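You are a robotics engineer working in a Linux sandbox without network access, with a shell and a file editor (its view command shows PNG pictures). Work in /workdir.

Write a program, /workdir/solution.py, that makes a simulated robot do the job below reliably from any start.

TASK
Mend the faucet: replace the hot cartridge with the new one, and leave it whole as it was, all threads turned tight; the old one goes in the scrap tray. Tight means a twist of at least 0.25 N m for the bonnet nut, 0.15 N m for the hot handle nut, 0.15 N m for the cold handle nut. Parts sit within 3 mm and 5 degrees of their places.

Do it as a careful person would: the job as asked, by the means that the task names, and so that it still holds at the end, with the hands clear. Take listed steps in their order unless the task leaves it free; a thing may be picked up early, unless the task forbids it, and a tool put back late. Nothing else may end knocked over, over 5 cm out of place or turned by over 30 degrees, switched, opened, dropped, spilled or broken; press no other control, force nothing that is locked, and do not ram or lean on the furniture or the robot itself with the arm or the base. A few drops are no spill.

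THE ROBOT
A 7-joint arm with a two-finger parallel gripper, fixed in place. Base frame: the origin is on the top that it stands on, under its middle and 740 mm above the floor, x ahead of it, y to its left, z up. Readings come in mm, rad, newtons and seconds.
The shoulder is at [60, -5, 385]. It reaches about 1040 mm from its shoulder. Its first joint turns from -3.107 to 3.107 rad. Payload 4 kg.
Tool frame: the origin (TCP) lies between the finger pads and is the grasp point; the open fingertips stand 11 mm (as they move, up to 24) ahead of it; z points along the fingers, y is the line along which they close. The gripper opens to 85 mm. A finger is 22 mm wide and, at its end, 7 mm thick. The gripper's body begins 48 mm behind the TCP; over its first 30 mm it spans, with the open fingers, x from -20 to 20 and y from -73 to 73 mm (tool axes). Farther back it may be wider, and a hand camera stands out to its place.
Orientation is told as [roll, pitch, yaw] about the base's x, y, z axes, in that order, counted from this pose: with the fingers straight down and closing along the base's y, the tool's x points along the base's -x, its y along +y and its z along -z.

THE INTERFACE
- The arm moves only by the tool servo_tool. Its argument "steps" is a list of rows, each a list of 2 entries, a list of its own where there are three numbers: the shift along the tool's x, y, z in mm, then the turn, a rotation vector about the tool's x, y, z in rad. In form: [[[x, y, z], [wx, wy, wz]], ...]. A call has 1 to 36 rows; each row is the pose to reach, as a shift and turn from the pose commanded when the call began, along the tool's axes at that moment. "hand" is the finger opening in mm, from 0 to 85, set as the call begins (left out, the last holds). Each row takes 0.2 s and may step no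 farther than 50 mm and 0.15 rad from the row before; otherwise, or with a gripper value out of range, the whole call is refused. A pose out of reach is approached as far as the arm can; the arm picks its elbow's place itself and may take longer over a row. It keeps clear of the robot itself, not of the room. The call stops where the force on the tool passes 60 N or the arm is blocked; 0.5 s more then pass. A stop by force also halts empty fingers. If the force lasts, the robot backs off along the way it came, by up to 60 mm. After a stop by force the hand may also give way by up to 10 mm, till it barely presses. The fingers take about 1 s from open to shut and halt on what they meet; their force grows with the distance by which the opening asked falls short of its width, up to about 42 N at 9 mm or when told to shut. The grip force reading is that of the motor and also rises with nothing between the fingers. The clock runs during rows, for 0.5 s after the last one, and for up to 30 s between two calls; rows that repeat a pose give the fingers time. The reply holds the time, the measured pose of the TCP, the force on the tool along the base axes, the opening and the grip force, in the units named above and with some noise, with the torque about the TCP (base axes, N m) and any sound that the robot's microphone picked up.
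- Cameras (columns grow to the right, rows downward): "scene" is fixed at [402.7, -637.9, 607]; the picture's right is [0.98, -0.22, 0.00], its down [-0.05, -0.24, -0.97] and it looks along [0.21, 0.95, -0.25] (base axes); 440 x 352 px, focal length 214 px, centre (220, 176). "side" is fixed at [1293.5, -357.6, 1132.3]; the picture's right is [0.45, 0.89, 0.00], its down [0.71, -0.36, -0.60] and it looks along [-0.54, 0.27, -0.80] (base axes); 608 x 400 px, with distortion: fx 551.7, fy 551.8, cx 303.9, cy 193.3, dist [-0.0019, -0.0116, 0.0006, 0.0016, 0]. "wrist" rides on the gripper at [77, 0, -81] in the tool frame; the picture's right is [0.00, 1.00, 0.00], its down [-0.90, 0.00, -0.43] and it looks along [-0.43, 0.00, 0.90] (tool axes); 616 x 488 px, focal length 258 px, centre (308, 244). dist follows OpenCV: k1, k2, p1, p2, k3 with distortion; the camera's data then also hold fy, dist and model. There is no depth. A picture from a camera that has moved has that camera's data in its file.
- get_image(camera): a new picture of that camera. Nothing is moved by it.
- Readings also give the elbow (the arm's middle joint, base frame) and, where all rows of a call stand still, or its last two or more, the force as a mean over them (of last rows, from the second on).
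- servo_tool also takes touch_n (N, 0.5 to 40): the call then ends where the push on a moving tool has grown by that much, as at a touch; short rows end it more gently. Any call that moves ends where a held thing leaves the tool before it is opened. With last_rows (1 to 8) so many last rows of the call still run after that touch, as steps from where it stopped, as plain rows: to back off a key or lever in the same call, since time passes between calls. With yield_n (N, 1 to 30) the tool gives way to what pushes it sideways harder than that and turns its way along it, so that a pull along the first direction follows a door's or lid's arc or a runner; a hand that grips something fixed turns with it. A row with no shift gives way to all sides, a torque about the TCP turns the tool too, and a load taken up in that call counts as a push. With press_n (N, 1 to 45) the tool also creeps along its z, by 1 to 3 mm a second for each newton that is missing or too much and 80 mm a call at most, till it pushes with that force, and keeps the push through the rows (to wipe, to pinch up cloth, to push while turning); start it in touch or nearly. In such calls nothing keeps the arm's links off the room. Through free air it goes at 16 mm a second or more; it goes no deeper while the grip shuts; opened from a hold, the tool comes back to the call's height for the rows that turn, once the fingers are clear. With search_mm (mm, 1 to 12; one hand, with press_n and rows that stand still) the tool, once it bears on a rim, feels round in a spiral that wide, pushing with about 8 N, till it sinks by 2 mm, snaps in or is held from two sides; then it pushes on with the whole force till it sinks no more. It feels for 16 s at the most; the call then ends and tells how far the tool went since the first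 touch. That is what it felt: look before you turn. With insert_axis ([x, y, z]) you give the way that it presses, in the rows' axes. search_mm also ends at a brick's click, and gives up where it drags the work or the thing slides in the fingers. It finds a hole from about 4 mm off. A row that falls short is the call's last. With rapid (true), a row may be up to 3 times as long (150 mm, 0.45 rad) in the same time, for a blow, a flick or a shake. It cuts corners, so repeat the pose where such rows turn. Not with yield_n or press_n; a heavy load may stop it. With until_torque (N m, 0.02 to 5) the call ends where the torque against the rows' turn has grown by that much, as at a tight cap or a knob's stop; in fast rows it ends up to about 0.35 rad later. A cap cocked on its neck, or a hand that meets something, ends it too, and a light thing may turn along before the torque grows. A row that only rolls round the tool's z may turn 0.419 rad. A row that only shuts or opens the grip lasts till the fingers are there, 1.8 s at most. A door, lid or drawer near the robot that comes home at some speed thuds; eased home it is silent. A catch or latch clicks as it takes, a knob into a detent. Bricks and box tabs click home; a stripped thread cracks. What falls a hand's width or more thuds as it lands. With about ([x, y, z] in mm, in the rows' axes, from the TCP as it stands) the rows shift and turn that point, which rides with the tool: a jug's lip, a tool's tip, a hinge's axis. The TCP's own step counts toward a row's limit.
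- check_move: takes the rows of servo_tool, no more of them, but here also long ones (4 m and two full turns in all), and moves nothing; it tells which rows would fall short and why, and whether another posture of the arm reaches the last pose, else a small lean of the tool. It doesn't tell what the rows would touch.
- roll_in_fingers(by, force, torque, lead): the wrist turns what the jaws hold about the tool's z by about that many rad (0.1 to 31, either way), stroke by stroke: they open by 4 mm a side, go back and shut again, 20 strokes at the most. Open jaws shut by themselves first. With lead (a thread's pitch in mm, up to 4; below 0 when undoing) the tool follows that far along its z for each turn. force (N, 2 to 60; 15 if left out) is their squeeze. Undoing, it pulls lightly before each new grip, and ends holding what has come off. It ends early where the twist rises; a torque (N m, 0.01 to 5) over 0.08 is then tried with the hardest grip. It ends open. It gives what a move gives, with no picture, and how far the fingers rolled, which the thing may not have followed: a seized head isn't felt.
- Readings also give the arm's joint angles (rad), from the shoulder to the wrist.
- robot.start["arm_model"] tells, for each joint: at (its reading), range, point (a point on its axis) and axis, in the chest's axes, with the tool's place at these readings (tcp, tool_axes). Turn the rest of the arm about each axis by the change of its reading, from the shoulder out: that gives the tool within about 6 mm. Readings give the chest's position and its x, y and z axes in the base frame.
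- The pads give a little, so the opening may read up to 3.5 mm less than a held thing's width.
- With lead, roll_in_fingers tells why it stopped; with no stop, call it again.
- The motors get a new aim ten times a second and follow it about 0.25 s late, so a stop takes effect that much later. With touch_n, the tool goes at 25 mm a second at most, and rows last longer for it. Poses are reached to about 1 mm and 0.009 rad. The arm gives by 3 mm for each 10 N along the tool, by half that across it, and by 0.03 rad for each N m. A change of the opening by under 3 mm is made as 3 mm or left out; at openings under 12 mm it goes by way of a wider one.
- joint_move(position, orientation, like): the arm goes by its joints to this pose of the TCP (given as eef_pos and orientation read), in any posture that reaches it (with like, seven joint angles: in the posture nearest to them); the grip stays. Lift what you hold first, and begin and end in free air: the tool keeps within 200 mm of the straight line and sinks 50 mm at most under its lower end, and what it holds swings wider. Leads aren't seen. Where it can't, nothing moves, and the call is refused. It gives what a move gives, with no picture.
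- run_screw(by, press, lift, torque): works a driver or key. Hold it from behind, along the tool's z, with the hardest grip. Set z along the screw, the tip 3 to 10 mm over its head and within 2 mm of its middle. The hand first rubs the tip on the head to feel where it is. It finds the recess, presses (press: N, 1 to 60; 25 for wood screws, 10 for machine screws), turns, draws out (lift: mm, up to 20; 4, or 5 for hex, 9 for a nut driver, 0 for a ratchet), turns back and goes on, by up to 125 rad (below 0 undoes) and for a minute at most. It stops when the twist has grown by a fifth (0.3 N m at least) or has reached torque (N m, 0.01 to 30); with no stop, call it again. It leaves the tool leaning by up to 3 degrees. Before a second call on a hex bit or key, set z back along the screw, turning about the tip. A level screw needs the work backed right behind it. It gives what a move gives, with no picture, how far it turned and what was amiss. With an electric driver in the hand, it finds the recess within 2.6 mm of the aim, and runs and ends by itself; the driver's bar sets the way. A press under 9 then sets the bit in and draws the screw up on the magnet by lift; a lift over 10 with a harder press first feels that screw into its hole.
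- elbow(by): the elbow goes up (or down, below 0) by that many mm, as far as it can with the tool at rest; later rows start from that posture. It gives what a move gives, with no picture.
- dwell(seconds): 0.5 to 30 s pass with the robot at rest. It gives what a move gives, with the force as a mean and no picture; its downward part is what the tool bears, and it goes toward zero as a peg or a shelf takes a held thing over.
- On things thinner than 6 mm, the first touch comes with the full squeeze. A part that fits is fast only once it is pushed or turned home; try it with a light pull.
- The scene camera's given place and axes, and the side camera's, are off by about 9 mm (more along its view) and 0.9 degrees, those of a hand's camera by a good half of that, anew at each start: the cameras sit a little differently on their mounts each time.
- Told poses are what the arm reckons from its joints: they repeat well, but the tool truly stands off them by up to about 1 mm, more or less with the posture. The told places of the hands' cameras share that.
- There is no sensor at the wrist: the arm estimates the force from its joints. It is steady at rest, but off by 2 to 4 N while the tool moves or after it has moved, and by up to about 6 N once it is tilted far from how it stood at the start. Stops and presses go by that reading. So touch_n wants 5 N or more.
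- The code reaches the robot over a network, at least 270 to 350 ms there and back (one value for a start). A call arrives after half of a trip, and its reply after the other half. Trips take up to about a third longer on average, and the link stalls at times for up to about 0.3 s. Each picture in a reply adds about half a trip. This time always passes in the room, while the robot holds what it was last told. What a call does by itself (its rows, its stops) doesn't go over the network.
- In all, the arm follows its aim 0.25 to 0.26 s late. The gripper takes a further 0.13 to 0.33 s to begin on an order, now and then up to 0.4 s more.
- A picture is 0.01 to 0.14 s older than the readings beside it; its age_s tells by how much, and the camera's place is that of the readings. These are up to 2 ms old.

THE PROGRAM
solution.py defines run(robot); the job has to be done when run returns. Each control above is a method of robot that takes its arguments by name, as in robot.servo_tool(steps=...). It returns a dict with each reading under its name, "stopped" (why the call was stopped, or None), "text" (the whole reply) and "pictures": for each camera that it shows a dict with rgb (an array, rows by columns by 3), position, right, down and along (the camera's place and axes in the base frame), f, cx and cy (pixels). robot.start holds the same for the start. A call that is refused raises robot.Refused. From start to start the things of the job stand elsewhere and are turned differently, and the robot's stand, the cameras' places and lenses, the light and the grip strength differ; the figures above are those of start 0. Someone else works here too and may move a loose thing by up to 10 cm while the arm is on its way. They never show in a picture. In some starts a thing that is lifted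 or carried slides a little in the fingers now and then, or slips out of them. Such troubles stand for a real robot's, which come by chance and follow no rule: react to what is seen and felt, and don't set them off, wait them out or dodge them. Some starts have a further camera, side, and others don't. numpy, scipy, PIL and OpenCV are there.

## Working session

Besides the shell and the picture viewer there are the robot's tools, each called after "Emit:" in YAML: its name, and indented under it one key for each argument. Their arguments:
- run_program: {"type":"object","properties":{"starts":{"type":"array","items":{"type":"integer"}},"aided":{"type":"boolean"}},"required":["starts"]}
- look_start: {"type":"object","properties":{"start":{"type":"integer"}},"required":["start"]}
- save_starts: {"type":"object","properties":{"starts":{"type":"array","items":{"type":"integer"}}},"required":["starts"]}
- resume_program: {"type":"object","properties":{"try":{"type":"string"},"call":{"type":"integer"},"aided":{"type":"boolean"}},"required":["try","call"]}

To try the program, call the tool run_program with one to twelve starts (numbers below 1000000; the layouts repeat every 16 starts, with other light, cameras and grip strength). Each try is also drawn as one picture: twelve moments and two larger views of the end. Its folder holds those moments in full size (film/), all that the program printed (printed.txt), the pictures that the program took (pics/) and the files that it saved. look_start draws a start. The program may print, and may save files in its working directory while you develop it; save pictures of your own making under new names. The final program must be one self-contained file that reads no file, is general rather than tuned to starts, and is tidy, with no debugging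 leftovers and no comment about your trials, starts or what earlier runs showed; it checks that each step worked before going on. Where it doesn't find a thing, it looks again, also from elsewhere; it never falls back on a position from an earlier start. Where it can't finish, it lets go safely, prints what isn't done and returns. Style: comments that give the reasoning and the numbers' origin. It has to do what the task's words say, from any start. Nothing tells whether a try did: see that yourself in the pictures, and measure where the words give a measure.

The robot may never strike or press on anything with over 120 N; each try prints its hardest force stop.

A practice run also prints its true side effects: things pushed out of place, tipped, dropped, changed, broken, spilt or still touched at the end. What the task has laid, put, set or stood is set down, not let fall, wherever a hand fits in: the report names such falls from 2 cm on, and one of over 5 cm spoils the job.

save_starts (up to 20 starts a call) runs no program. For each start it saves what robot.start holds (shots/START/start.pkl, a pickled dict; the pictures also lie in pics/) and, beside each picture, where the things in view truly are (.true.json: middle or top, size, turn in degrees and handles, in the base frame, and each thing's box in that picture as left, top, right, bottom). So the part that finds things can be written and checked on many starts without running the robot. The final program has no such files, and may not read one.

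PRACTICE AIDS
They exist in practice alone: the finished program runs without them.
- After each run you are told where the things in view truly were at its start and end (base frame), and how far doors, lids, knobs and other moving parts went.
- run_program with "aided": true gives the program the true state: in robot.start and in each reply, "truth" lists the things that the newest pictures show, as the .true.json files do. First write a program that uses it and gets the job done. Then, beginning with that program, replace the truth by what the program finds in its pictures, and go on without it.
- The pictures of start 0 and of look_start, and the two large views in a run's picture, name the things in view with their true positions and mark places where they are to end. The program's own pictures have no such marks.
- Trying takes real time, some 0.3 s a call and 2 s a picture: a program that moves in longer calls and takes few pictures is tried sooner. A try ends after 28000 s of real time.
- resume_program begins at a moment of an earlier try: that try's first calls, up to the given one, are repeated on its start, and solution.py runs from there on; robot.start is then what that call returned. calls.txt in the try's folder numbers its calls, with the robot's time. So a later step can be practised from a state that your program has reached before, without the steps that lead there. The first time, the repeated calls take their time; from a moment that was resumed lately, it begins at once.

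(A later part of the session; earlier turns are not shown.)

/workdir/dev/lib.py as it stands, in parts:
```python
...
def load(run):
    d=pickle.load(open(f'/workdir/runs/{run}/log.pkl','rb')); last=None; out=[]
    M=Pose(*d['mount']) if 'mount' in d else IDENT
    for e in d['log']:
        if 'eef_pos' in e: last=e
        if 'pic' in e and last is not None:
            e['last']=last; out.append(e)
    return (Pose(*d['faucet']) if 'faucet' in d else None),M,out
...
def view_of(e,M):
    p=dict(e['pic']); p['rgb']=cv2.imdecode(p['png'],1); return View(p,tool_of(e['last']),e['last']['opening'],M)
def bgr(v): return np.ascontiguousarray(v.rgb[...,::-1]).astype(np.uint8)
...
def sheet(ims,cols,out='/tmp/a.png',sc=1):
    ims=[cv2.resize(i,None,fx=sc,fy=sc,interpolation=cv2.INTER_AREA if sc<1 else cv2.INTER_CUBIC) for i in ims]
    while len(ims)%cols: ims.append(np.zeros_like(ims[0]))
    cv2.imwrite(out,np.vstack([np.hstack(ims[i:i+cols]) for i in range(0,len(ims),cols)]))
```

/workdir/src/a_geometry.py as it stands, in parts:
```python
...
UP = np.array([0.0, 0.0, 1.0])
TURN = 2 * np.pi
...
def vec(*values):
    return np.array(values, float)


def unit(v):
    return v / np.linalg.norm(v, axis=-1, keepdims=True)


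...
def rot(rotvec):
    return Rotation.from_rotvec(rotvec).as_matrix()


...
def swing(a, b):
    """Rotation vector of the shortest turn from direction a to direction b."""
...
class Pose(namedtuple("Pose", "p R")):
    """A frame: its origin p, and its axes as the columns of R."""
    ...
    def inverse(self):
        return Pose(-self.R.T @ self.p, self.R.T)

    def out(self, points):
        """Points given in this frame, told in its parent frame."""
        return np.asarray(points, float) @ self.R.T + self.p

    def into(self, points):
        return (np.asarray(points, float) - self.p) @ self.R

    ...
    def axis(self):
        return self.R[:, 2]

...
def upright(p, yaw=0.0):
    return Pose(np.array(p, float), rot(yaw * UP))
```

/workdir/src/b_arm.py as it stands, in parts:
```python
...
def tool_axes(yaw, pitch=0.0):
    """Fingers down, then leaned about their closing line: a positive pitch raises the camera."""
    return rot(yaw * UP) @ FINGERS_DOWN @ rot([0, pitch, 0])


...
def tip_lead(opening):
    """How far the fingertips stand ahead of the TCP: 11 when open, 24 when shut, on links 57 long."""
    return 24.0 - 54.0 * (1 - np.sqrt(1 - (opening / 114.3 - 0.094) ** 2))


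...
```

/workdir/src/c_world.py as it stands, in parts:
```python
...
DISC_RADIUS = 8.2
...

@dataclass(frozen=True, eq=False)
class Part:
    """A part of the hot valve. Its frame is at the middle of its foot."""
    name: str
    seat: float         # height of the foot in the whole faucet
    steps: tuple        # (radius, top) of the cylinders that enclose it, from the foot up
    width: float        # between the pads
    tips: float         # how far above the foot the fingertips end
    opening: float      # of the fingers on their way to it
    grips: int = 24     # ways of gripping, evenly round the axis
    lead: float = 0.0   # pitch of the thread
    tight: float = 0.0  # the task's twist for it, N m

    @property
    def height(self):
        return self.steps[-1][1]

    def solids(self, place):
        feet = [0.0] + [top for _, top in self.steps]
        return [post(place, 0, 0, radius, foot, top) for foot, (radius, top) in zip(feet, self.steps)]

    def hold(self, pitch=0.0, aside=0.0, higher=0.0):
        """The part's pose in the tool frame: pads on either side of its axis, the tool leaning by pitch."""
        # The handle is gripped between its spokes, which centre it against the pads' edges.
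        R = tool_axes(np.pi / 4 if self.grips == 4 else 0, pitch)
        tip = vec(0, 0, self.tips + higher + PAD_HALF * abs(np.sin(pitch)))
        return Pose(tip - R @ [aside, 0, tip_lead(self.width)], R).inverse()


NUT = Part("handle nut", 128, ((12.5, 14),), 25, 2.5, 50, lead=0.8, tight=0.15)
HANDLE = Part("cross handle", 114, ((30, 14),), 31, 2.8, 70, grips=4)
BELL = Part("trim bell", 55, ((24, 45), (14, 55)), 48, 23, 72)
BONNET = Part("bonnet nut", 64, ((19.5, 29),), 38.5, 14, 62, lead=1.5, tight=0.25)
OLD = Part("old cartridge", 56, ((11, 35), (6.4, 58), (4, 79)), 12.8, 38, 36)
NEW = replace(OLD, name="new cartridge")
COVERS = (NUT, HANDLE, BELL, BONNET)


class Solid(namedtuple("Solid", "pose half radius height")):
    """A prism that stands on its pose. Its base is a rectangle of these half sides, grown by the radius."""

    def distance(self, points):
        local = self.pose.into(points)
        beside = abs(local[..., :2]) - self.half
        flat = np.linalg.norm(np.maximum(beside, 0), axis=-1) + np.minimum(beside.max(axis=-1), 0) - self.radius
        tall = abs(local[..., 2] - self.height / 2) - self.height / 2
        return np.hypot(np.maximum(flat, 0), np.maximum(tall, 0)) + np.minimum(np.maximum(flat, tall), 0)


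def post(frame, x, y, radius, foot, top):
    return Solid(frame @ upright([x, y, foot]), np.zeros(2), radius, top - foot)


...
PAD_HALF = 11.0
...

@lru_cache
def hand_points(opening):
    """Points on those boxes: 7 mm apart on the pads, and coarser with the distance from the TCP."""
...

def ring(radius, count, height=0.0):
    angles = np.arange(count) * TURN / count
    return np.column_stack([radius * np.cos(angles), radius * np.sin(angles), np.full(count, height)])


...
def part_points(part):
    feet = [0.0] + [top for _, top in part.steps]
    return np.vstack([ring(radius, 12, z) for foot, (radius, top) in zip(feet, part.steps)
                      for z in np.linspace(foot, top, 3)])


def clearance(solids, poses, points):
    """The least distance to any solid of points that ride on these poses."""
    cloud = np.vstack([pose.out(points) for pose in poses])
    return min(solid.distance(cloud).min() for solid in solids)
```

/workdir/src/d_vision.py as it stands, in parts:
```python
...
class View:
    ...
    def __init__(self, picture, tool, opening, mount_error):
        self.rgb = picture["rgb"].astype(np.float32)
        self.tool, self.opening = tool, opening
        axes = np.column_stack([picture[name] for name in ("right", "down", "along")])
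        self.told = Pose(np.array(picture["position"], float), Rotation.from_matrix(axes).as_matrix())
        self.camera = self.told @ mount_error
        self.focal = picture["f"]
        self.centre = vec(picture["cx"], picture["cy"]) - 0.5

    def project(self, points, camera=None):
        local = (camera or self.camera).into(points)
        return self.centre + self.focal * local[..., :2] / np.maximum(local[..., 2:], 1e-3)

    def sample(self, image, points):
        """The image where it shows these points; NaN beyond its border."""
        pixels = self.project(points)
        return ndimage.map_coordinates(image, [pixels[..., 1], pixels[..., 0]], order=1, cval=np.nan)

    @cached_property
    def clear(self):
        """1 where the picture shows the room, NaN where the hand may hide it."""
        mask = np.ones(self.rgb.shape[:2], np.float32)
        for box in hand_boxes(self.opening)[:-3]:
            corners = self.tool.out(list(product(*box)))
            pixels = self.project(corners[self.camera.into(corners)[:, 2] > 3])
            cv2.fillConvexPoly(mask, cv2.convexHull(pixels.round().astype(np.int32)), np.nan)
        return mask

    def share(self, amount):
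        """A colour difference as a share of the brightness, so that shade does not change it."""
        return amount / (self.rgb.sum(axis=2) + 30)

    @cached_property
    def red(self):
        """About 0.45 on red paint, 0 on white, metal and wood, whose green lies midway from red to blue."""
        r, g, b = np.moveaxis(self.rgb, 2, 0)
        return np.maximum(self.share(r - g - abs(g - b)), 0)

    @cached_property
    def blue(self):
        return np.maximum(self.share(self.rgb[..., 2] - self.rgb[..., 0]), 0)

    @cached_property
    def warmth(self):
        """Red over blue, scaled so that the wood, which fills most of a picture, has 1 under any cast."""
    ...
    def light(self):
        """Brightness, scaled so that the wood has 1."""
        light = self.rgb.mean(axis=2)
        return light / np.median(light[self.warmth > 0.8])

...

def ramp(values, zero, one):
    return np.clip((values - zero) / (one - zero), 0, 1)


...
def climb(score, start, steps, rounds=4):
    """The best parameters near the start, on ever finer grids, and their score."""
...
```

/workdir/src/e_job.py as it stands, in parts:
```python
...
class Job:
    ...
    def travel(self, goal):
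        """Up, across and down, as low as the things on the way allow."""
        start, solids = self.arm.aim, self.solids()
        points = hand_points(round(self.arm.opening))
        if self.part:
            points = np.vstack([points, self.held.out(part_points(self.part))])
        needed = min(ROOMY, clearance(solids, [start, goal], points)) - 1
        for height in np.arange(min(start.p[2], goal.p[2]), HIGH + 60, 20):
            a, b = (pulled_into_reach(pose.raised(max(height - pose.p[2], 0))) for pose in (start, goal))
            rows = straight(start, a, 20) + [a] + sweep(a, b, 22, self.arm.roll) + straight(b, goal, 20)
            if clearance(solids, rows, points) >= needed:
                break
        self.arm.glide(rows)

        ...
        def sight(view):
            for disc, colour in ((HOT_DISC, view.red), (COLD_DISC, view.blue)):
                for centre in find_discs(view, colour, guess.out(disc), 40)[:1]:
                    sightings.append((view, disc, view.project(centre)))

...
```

View /tmp/a.png

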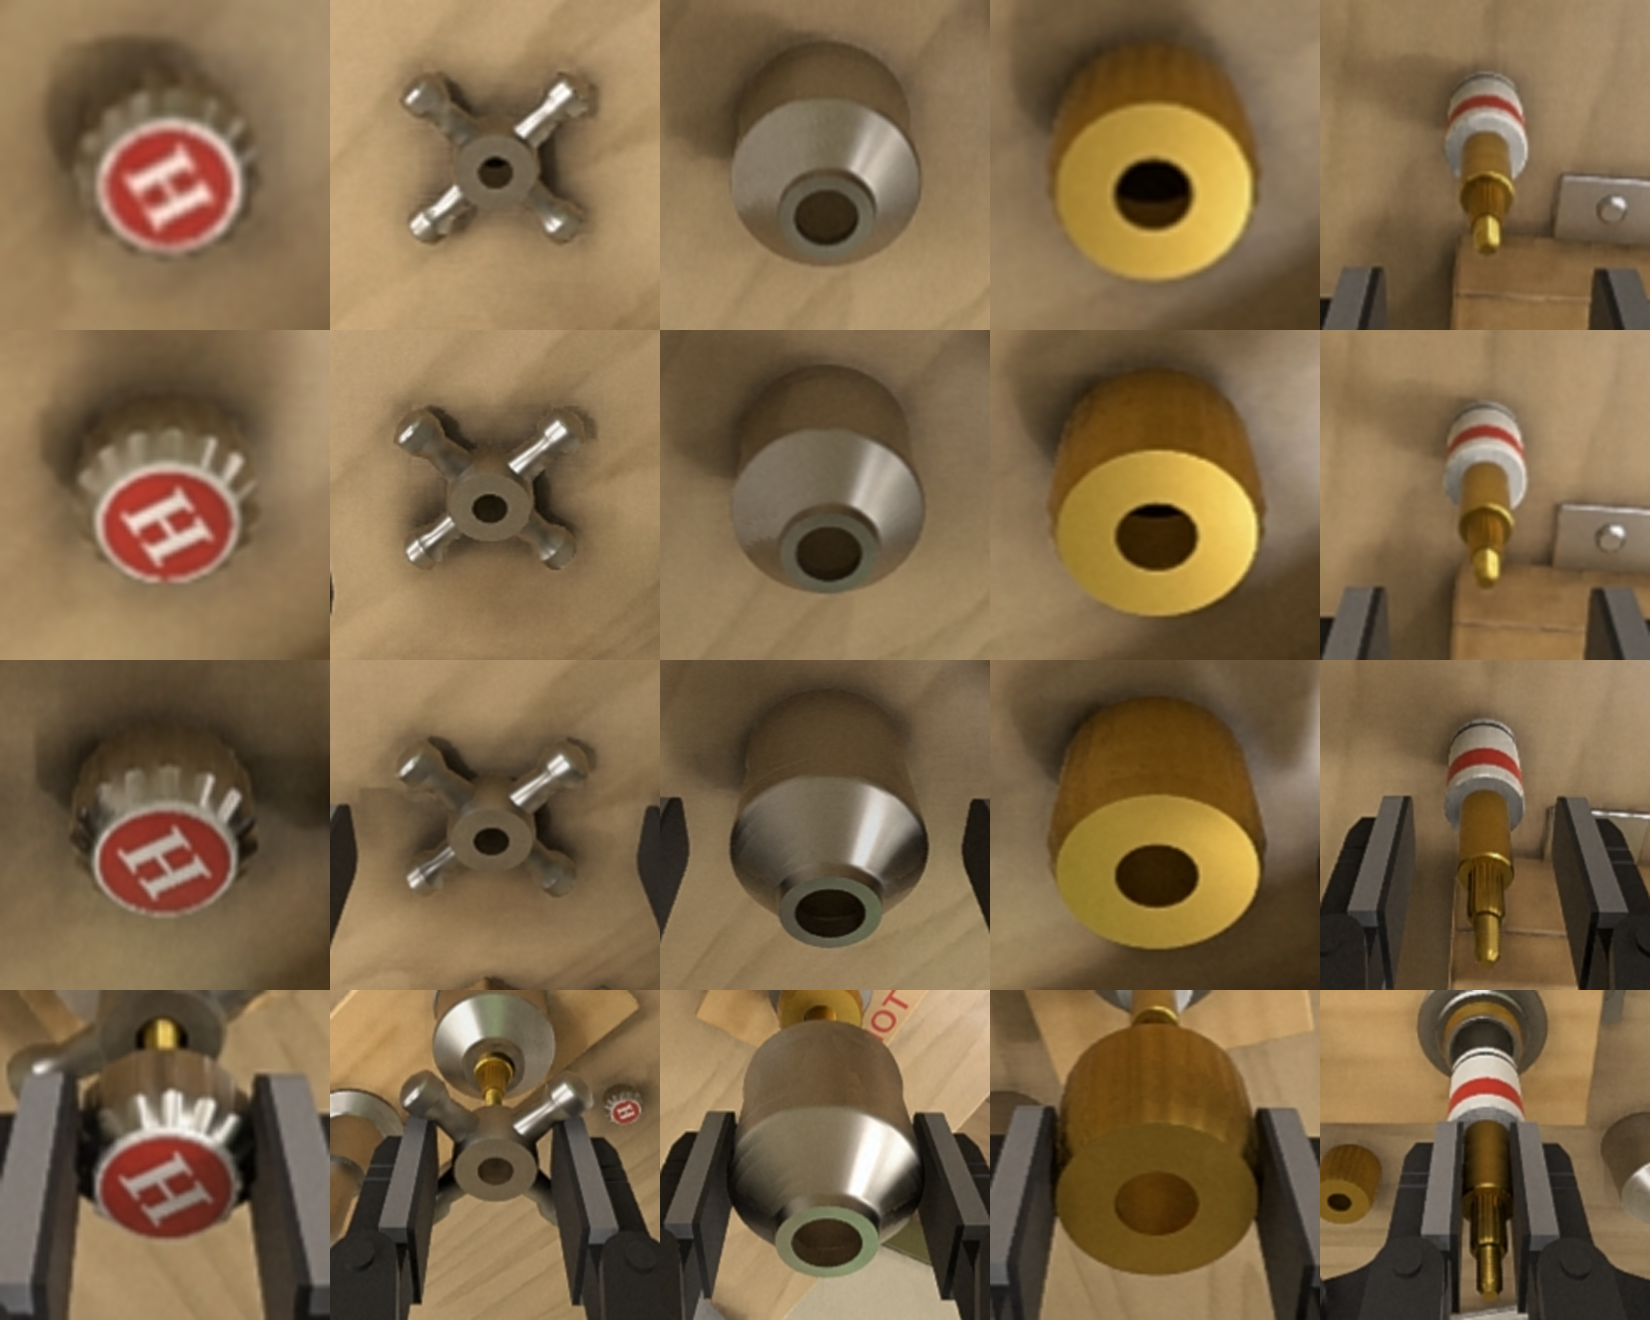

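```bash
cd /workdir && python - <<'EOF'
s=open('src/c_world.py').read()
a=s.index("@dataclass(frozen=True, eq=False)\nclass Part");b=s.index("class Solid(")
s=s[:a]+'''@dataclass(frozen=True, eq=False)
class Part:
    """A part of the hot valve, turned round its z axis. Its frame is at the middle of its foot."""
    name: str
    seat: float          # height of the foot in the whole faucet
    profile: tuple       # (radius, height) of its edges, from the rim of the lower hole to that of the upper
    paints: tuple        # (colour, radius, height) of rings on its coloured faces
    station: float       # where on the axis the pads take it,
    depth: float         # how far the fingertips reach past that,
    width: float         # the opening then,
    opening: float       # and on the way there
    spoke: tuple = ()    # profile of the four spokes, if it has any
    lead: float = 0.0    # pitch of the thread
    tight: float = 0.0   # the task's twist for it, N m

    @property
    def height(self):
        return self.profile[-1][1]

    @property
    def radius(self):
        return self.spoke[-1][1] if self.spoke else max(radius for radius, _ in self.profile)

    @cached_property
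    def pieces(self):
        """The turned bodies that it is made of: (frame, profile)."""
        ways = ring(1, 4) if self.spoke else []
        return [(upright([0, 0, 0]), np.array(self.profile))] + [
            (Pose(self.height / 2 * UP, rot(swing(UP, way))), np.array(self.spoke)) for way in ways]

    @cached_property
    def points(self):
        return np.vstack([frame.out(ring(radius, 12, z)) for frame, profile in self.pieces for radius, z in profile])

    def contains(self, points):
        inside = False
        for frame, profile in self.pieces:
            x, y, z = np.moveaxis(frame.into(points), -1, 0)
            radius = np.interp(z, profile[:, 1], profile[:, 0]) - 0.4
            inside |= (np.hypot(x, y) < radius) & (z > profile[0, 1] + 0.3) & (z < profile[-1, 1] - 0.3)
        return inside

    def solids(self, place):
        steps = [((self.radius, 0), (0, self.height))] if self.spoke else zip(self.profile, self.profile[1:])
        return [post(place, 0, 0, max(r0, r1), z0, z1) for (r0, z0), (r1, z1) in steps if z1 > z0]

    def hold(self, pitch=0.0, aside=0.0, higher=0.0):
        R = tool_axes(np.pi / 4 if self.spoke else 0, pitch)
        tip = vec(0, 0, self.tips + higher + PAD_HALF * abs(np.sin(pitch)))
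        return Pose(tip - R @ [aside, 0, tip_lead(self.width)], R).inverse()

    @property
    def tips(self):
        return self.station - self.depth

    @property
    def grips(self):
        return 4 if self.spoke else 24


NUT = Part("handle nut", 128, ((2.5, 0), (12.5, 0), (12.5, 9), (9.4, 14), (DISC_RADIUS, 14)),
           (("red", 6.5, 14),), 7, 4.5, 25, 50, lead=0.8, tight=0.15)
HANDLE = Part("cross handle", 114, ((4.2, 0), (10, 0), (10, 14), (4.2, 14)), (), 7, 4.2, 31, 70,
              spoke=((3.7, 10), (3.7, 21), (5, 23), (5, 27), (3, 30)))
BELL = Part("trim bell", 55, ((22, 0), (24, 0), (24, 36), (11.5, 51), (11, 55), (7.6, 55)), (), 29, 6, 48, 72)
BONNET = Part("bonnet nut", 64, ((15, 0), (19.5, 0), (19.5, 27), (18, 29), (7.2, 29)),
              (("brass", 17, 0), ("brass", 19.5, 8), ("brass", 19.5, 20), ("brass", 13, 29)), 20, 6, 38.5, 62,
              lead=1.5, tight=0.25)
NEW = Part("new cartridge", 56,
           ((11, 0), (11, 17), (11, 26), (11, 34), (6.2, 34), (6.2, 57), (4.3, 58), (4.3, 70), (2.5, 70), (2.5, 79)),
           (("red", 11, 21.5), ("brass", 6.2, 41), ("brass", 6.2, 50), ("brass", 4.3, 64)), 49, 11, 12.8, 36)
OLD = replace(NEW, name="old cartridge")
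COVERS = (NUT, HANDLE, BELL, BONNET)


'''+s[b:]
a=s.index("@lru_cache\ndef part_points");b=s.index("def clearance(")
s=s[:a]+s[b:]
a=s.index("def ring(");b=s.index("def clearance(")
ringdef=s[a:b]; s=s[:a]+s[b:]
open('src/c_world.py','w').write(s)
g=open('src/a_geometry.py').read(); open('src/a_geometry.py','w').write(g.rstrip()+'\n\n\n'+ringdef.rstrip()+'\n\n')
s=open('src/e_job.py').read().replace("part_points(self.part)","self.part.points"); open('src/e_job.py','w').write(s)

s=open('src/d_vision.py').read()
s=s.replace('''        pixels = self.project(points)
        return ndimage.map_coordinates(image, [pixels[..., 1], pixels[..., 0]], order=1, cval=np.nan)
''','''        pixels = self.project(points).astype(np.float32)
        flat = pixels.reshape(-1, pixels.shape[-2], 2)
        values = cv2.remap(np.float32(image), flat, None, cv2.INTER_LINEAR, borderValue=(np.nan,) * 4)
        return values.reshape(pixels.shape[:-1] + image.shape[2:])
''')
s=s.replace('''

def ramp(''','''
    @cached_property
    def brass(self):
        return ramp(self.warmth, 1.45, 1.85) * ramp(self.red, 0.3, 0.2)

    @cached_property
    def edges(self):
        """Each pixel's edge as a vector at twice its angle, so that light to dark equals dark to light.

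        Its length is a half at a change of 4 % a pixel, which is well over the wood's grain, and 1 at most.
        """
        logs = np.log(cv2.GaussianBlur(self.rgb, (0, 0), 0.8) + 15)
        dx, dy = (cv2.Sobel(logs, -1, *order) / 8 for order in ((1, 0), (0, 1)))
        doubled = np.dstack([(dx * dx - dy * dy).mean(axis=2), (2 * dx * dy).mean(axis=2)])
        size = np.linalg.norm(doubled, axis=2, keepdims=True) + 1e-12
        return doubled / (size + 0.04 * np.sqrt(size))


def ramp(''')
s+='''

def outline(part, eye, spacing):
    """The edges of a part that an eye in its frame sees: points, and the piece of line that each stands for."""
    points, lines = [], []
    for frame, profile in part.pieces:
        x, y, z = frame.into(eye)
        rims = profile[profile[:, 0] > 3] if frame.axis[2] > 0.5 else []
        own = [ring(radius, int(TURN * radius / spacing) + 4, height) for radius, height in rims]
        ways = [np.cross(UP, rim) * TURN / len(rim) for rim in own]
        for (r0, z0), (r1, z1) in zip(profile, profile[1:]):
            # A cone's flank is seen edge on where its normal is square to the line of sight.
            cosine = (r0 + (r1 - r0) * (z - z0) / (z1 - z0)) / (np.hypot(x, y) + 1e-9) if z1 > z0 else 1
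            count = int(np.hypot(r1 - r0, z1 - z0) / spacing) + 1
            for angle in np.arctan2(y, x) + vec(-1, 1) * np.arccos(cosine) if abs(cosine) < 1 else []:
                a, b = (vec(r * np.cos(angle), r * np.sin(angle), h) for r, h in ((r0, z0), (r1, z1)))
                own.append(a + np.outer(np.arange(0.5, count), b - a) / count)
                ways.append(np.tile((b - a) / count, (count, 1)))
        points += [frame.out(piece) for piece in own]
        lines += [piece @ frame.R.T for piece in ways]
    points, lines = np.vstack(points), np.vstack(lines)
    seen = in_sight(part, points, eye)
    return points[seen], lines[seen]


def in_sight(part, points, eye):
    ways = unit(eye - points)[:, None] * vec(1.5, 3, 5, 8, 12, 17, 24, 33, 45)[:, None]
    return ~part.contains(points[:, None] + ways).any(axis=1)


class Sketch:
    """What one picture would show of a part at a place, for scoring small motions of the part."""

    def __init__(self, view, part, place, spacing=2.0):
        self.view, self.pivot = view, place.out([0, 0, part.height / 2])
        eye = place.into(view.camera.p)
        points, lines = outline(part, eye, spacing)
        self.points = place.out(points)
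        drawn = view.project(place.out(points + lines)) - view.project(self.points)
        self.scale = view.focal / max(view.camera.into(self.pivot)[2], 1)
        self.lengths = np.linalg.norm(drawn, axis=1) / self.scale
        doubled = 2 * np.arctan2(drawn[:, 1], drawn[:, 0])
        self.normals = -np.column_stack([np.cos(doubled), np.sin(doubled)])
        self.paints = []
        for colour, radius, height in part.paints:
            dots = ring(radius, 12, height)
            dots = dots[in_sight(part, dots, eye)]
            if len(dots):
                self.paints.append((colour, place.out(dots)))

    def moved(self, points, motions):
        turns = Rotation.from_rotvec(motions[:, 3:]).as_matrix()
        return (points - self.pivot) @ turns.transpose(0, 2, 1) + (self.pivot + motions[:, :3])[:, None]

    def edge_hits(self, motions, blur):
        image = self.view.blurred_edges(round(blur * self.scale, 0))
        return (self.view.sample(image, self.moved(self.points, motions)) * self.normals).sum(axis=2)

    def score(self, motions, blur=0.0):
        score = np.nan_to_num(self.edge_hits(motions, blur)) @ self.lengths
        for colour, dots in self.paints:
            score += PAINT * np.nan_to_num(self.view.sample(self.view.paint(colour), self.moved(dots, motions))).sum(axis=1)
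        return score

    def agreement(self):
        hits = self.edge_hits(np.zeros((1, 6)), 0)[0]
        shown = np.isfinite(hits)
        return hits[shown] @ self.lengths[shown], self.lengths[shown].sum(), self.lengths.sum()
PAINT=1.5


def refine(views, part, place, freedoms, blurs=(2, 1, 0)):
    """Moves the place along the freedoms, rows of a shift and a turn that span the search, to fit the pictures."""
    for blur, share in zip(blurs, (1, 0.4, 0.15)):
        sketches = [Sketch(view, part, place) for view in views]
        best, score = climb(lambda mix: sum(sketch.score(mix @ freedoms, blur) for sketch in sketches),
                            np.zeros(len(freedoms)), np.full(len(freedoms), share), 3)
        motion, pivot = best @ freedoms, sketches[0].pivot
        place = Pose(pivot + motion[:3] + rot(motion[3:]) @ (place.p - pivot), rot(motion[3:]) @ place.R)
    return place, score
'''
s=s.replace('''        return doubled / (size + 0.04 * np.sqrt(size))
''','''        return doubled / (size + 0.04 * np.sqrt(size))

    def blurred_edges(self, pixels):
        if pixels not in self.blurs:
            edges = cv2.GaussianBlur(self.edges, (0, 0), pixels) if pixels else self.edges
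            self.blurs[pixels] = edges * self.clear[..., None]
        return self.blurs[pixels]

    def paint(self, colour):
        return self.brass if colour == "brass" else self.redpaint

    @cached_property
    def redpaint(self):
        return ramp(self.red, 0.06, 0.22) * self.clear
''').replace("        self.focal = picture","        self.blurs = {}\n        self.focal = picture")
open('src/d_vision.py','w').write(s)
EOF
cat >> dev/lib.py <<'EOF'
PARTS={p.name:p for p in (NUT,HANDLE,BELL,BONNET,OLD,NEW)}
TNAME={'handle nut':'hot handle nut','old cartridge':'hot cartridge'}
def crop(v,part,place,size=260,mm=None,pts=True,also=None):
    c=place.out([0,0,part.height/2]); u=v.project(c); mm=mm or max(part.height,2*part.radius)*1.25+14
    w=max(int(v.focal/v.camera.into(c)[2]*mm),8); k=size/w
    A=np.array([[k,0,size/2-k*u[0]],[0,k,size/2-k*u[1]]]); im=cv2.warpAffine(bgr(v),A,(size,size),flags=cv2.INTER_CUBIC)
    for pl,col in ((also,(0,0,255)),(place if pts else None,(0,255,0))):
        if pl is None: continue
        for q in v.project(Sketch(v,part,pl).points)@A[:,:2].T+A[:,2]: cv2.circle(im,tuple(int(x*16) for x in q),14,col,-1,cv2.LINE_AA,4)
    return im
def truth_of(e,part,near):
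    c=[t for t in e.get('truth') or [] if t['name']==TNAME.get(part.name,part.name)]
    return min(c,key=lambda t:np.linalg.norm(np.array(t['centre'])-near)) if c else None
EOF
cat > /tmp/q.py <<'EOF'
exec(open('dev/lib.py').read())
import time
F,M,E=load('017_start0'); ims=[]
for name in ('handle nut','cross handle','trim bell','bonnet nut','new cartridge'):
    row=[]; part=PARTS[name]
    for tag in ('sight','around','in hand'):
        e=[e for e in E if e['tag']==f'{tag}:{name}'][-1]; v=view_of(e,M); P=Pose(*e['place'])
        fr=np.diag([3,3,0,0,0,.1])[[0,1,5] if part.spoke else [0,1]]
        t=time.time(); Q,sc=refine([v],part,P,fr); a=Sketch(v,part,Q).agreement()
        print(name,tag,(Q.p-P.p).round(1),round(sc),round(a[0]/a[1],2),round(a[1]/a[2],2),round(time.time()-t,2))
        row.append(crop(v,part,Q,360))
    ims.append(np.vstack(row))
sheet(ims,5)
EOF
rm /tmp/a.png; python /tmp/q.py
```

```text
handle nut sight [ 0.4 -0.6  0. ] 153 0.58 1.0 0.04
handle nut around [-0.5 -0.3  0. ] 134 0.54 1.0 0.03
handle nut in hand [-0.2 -0.1  0. ] 110 0.51 0.84 0.03
cross handle sight [-0.6 -0.1 -0. ] 125 0.45 1.0 0.04
cross handle around [-0.  -1.2  0. ] 91 0.35 1.0 0.04
cross handle in hand [-0.7 -0.3  0. ] 123 0.57 0.83 0.04
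trim bell sight [-0.8 -1.   0. ] 202 0.48 1.0 0.03
trim bell around [-1.3 -1.8  0. ] 141 0.35 1.0 0.03
trim bell in hand [0.8 0.9 0. ] 117 0.33 0.87 0.03
bonnet nut sight [-0.3  0.5  0. ] 236 0.57 1.0 0.04
bonnet nut around [0.4 0.3 0. ] 194 0.46 1.0 0.04
bonnet nut in hand [ 2.  -0.7  0. ] 111 0.3 0.75 0.04
new cartridge sight [-0.7 -0.5  0. ] 183 0.5 1.0 0.04
new cartridge around [-0.7 -0.1  0. ] 198 0.49 1.0 0.04
new cartridge in hand [-0.9  0.8  0. ] 146 0.53 0.66 0.04
```

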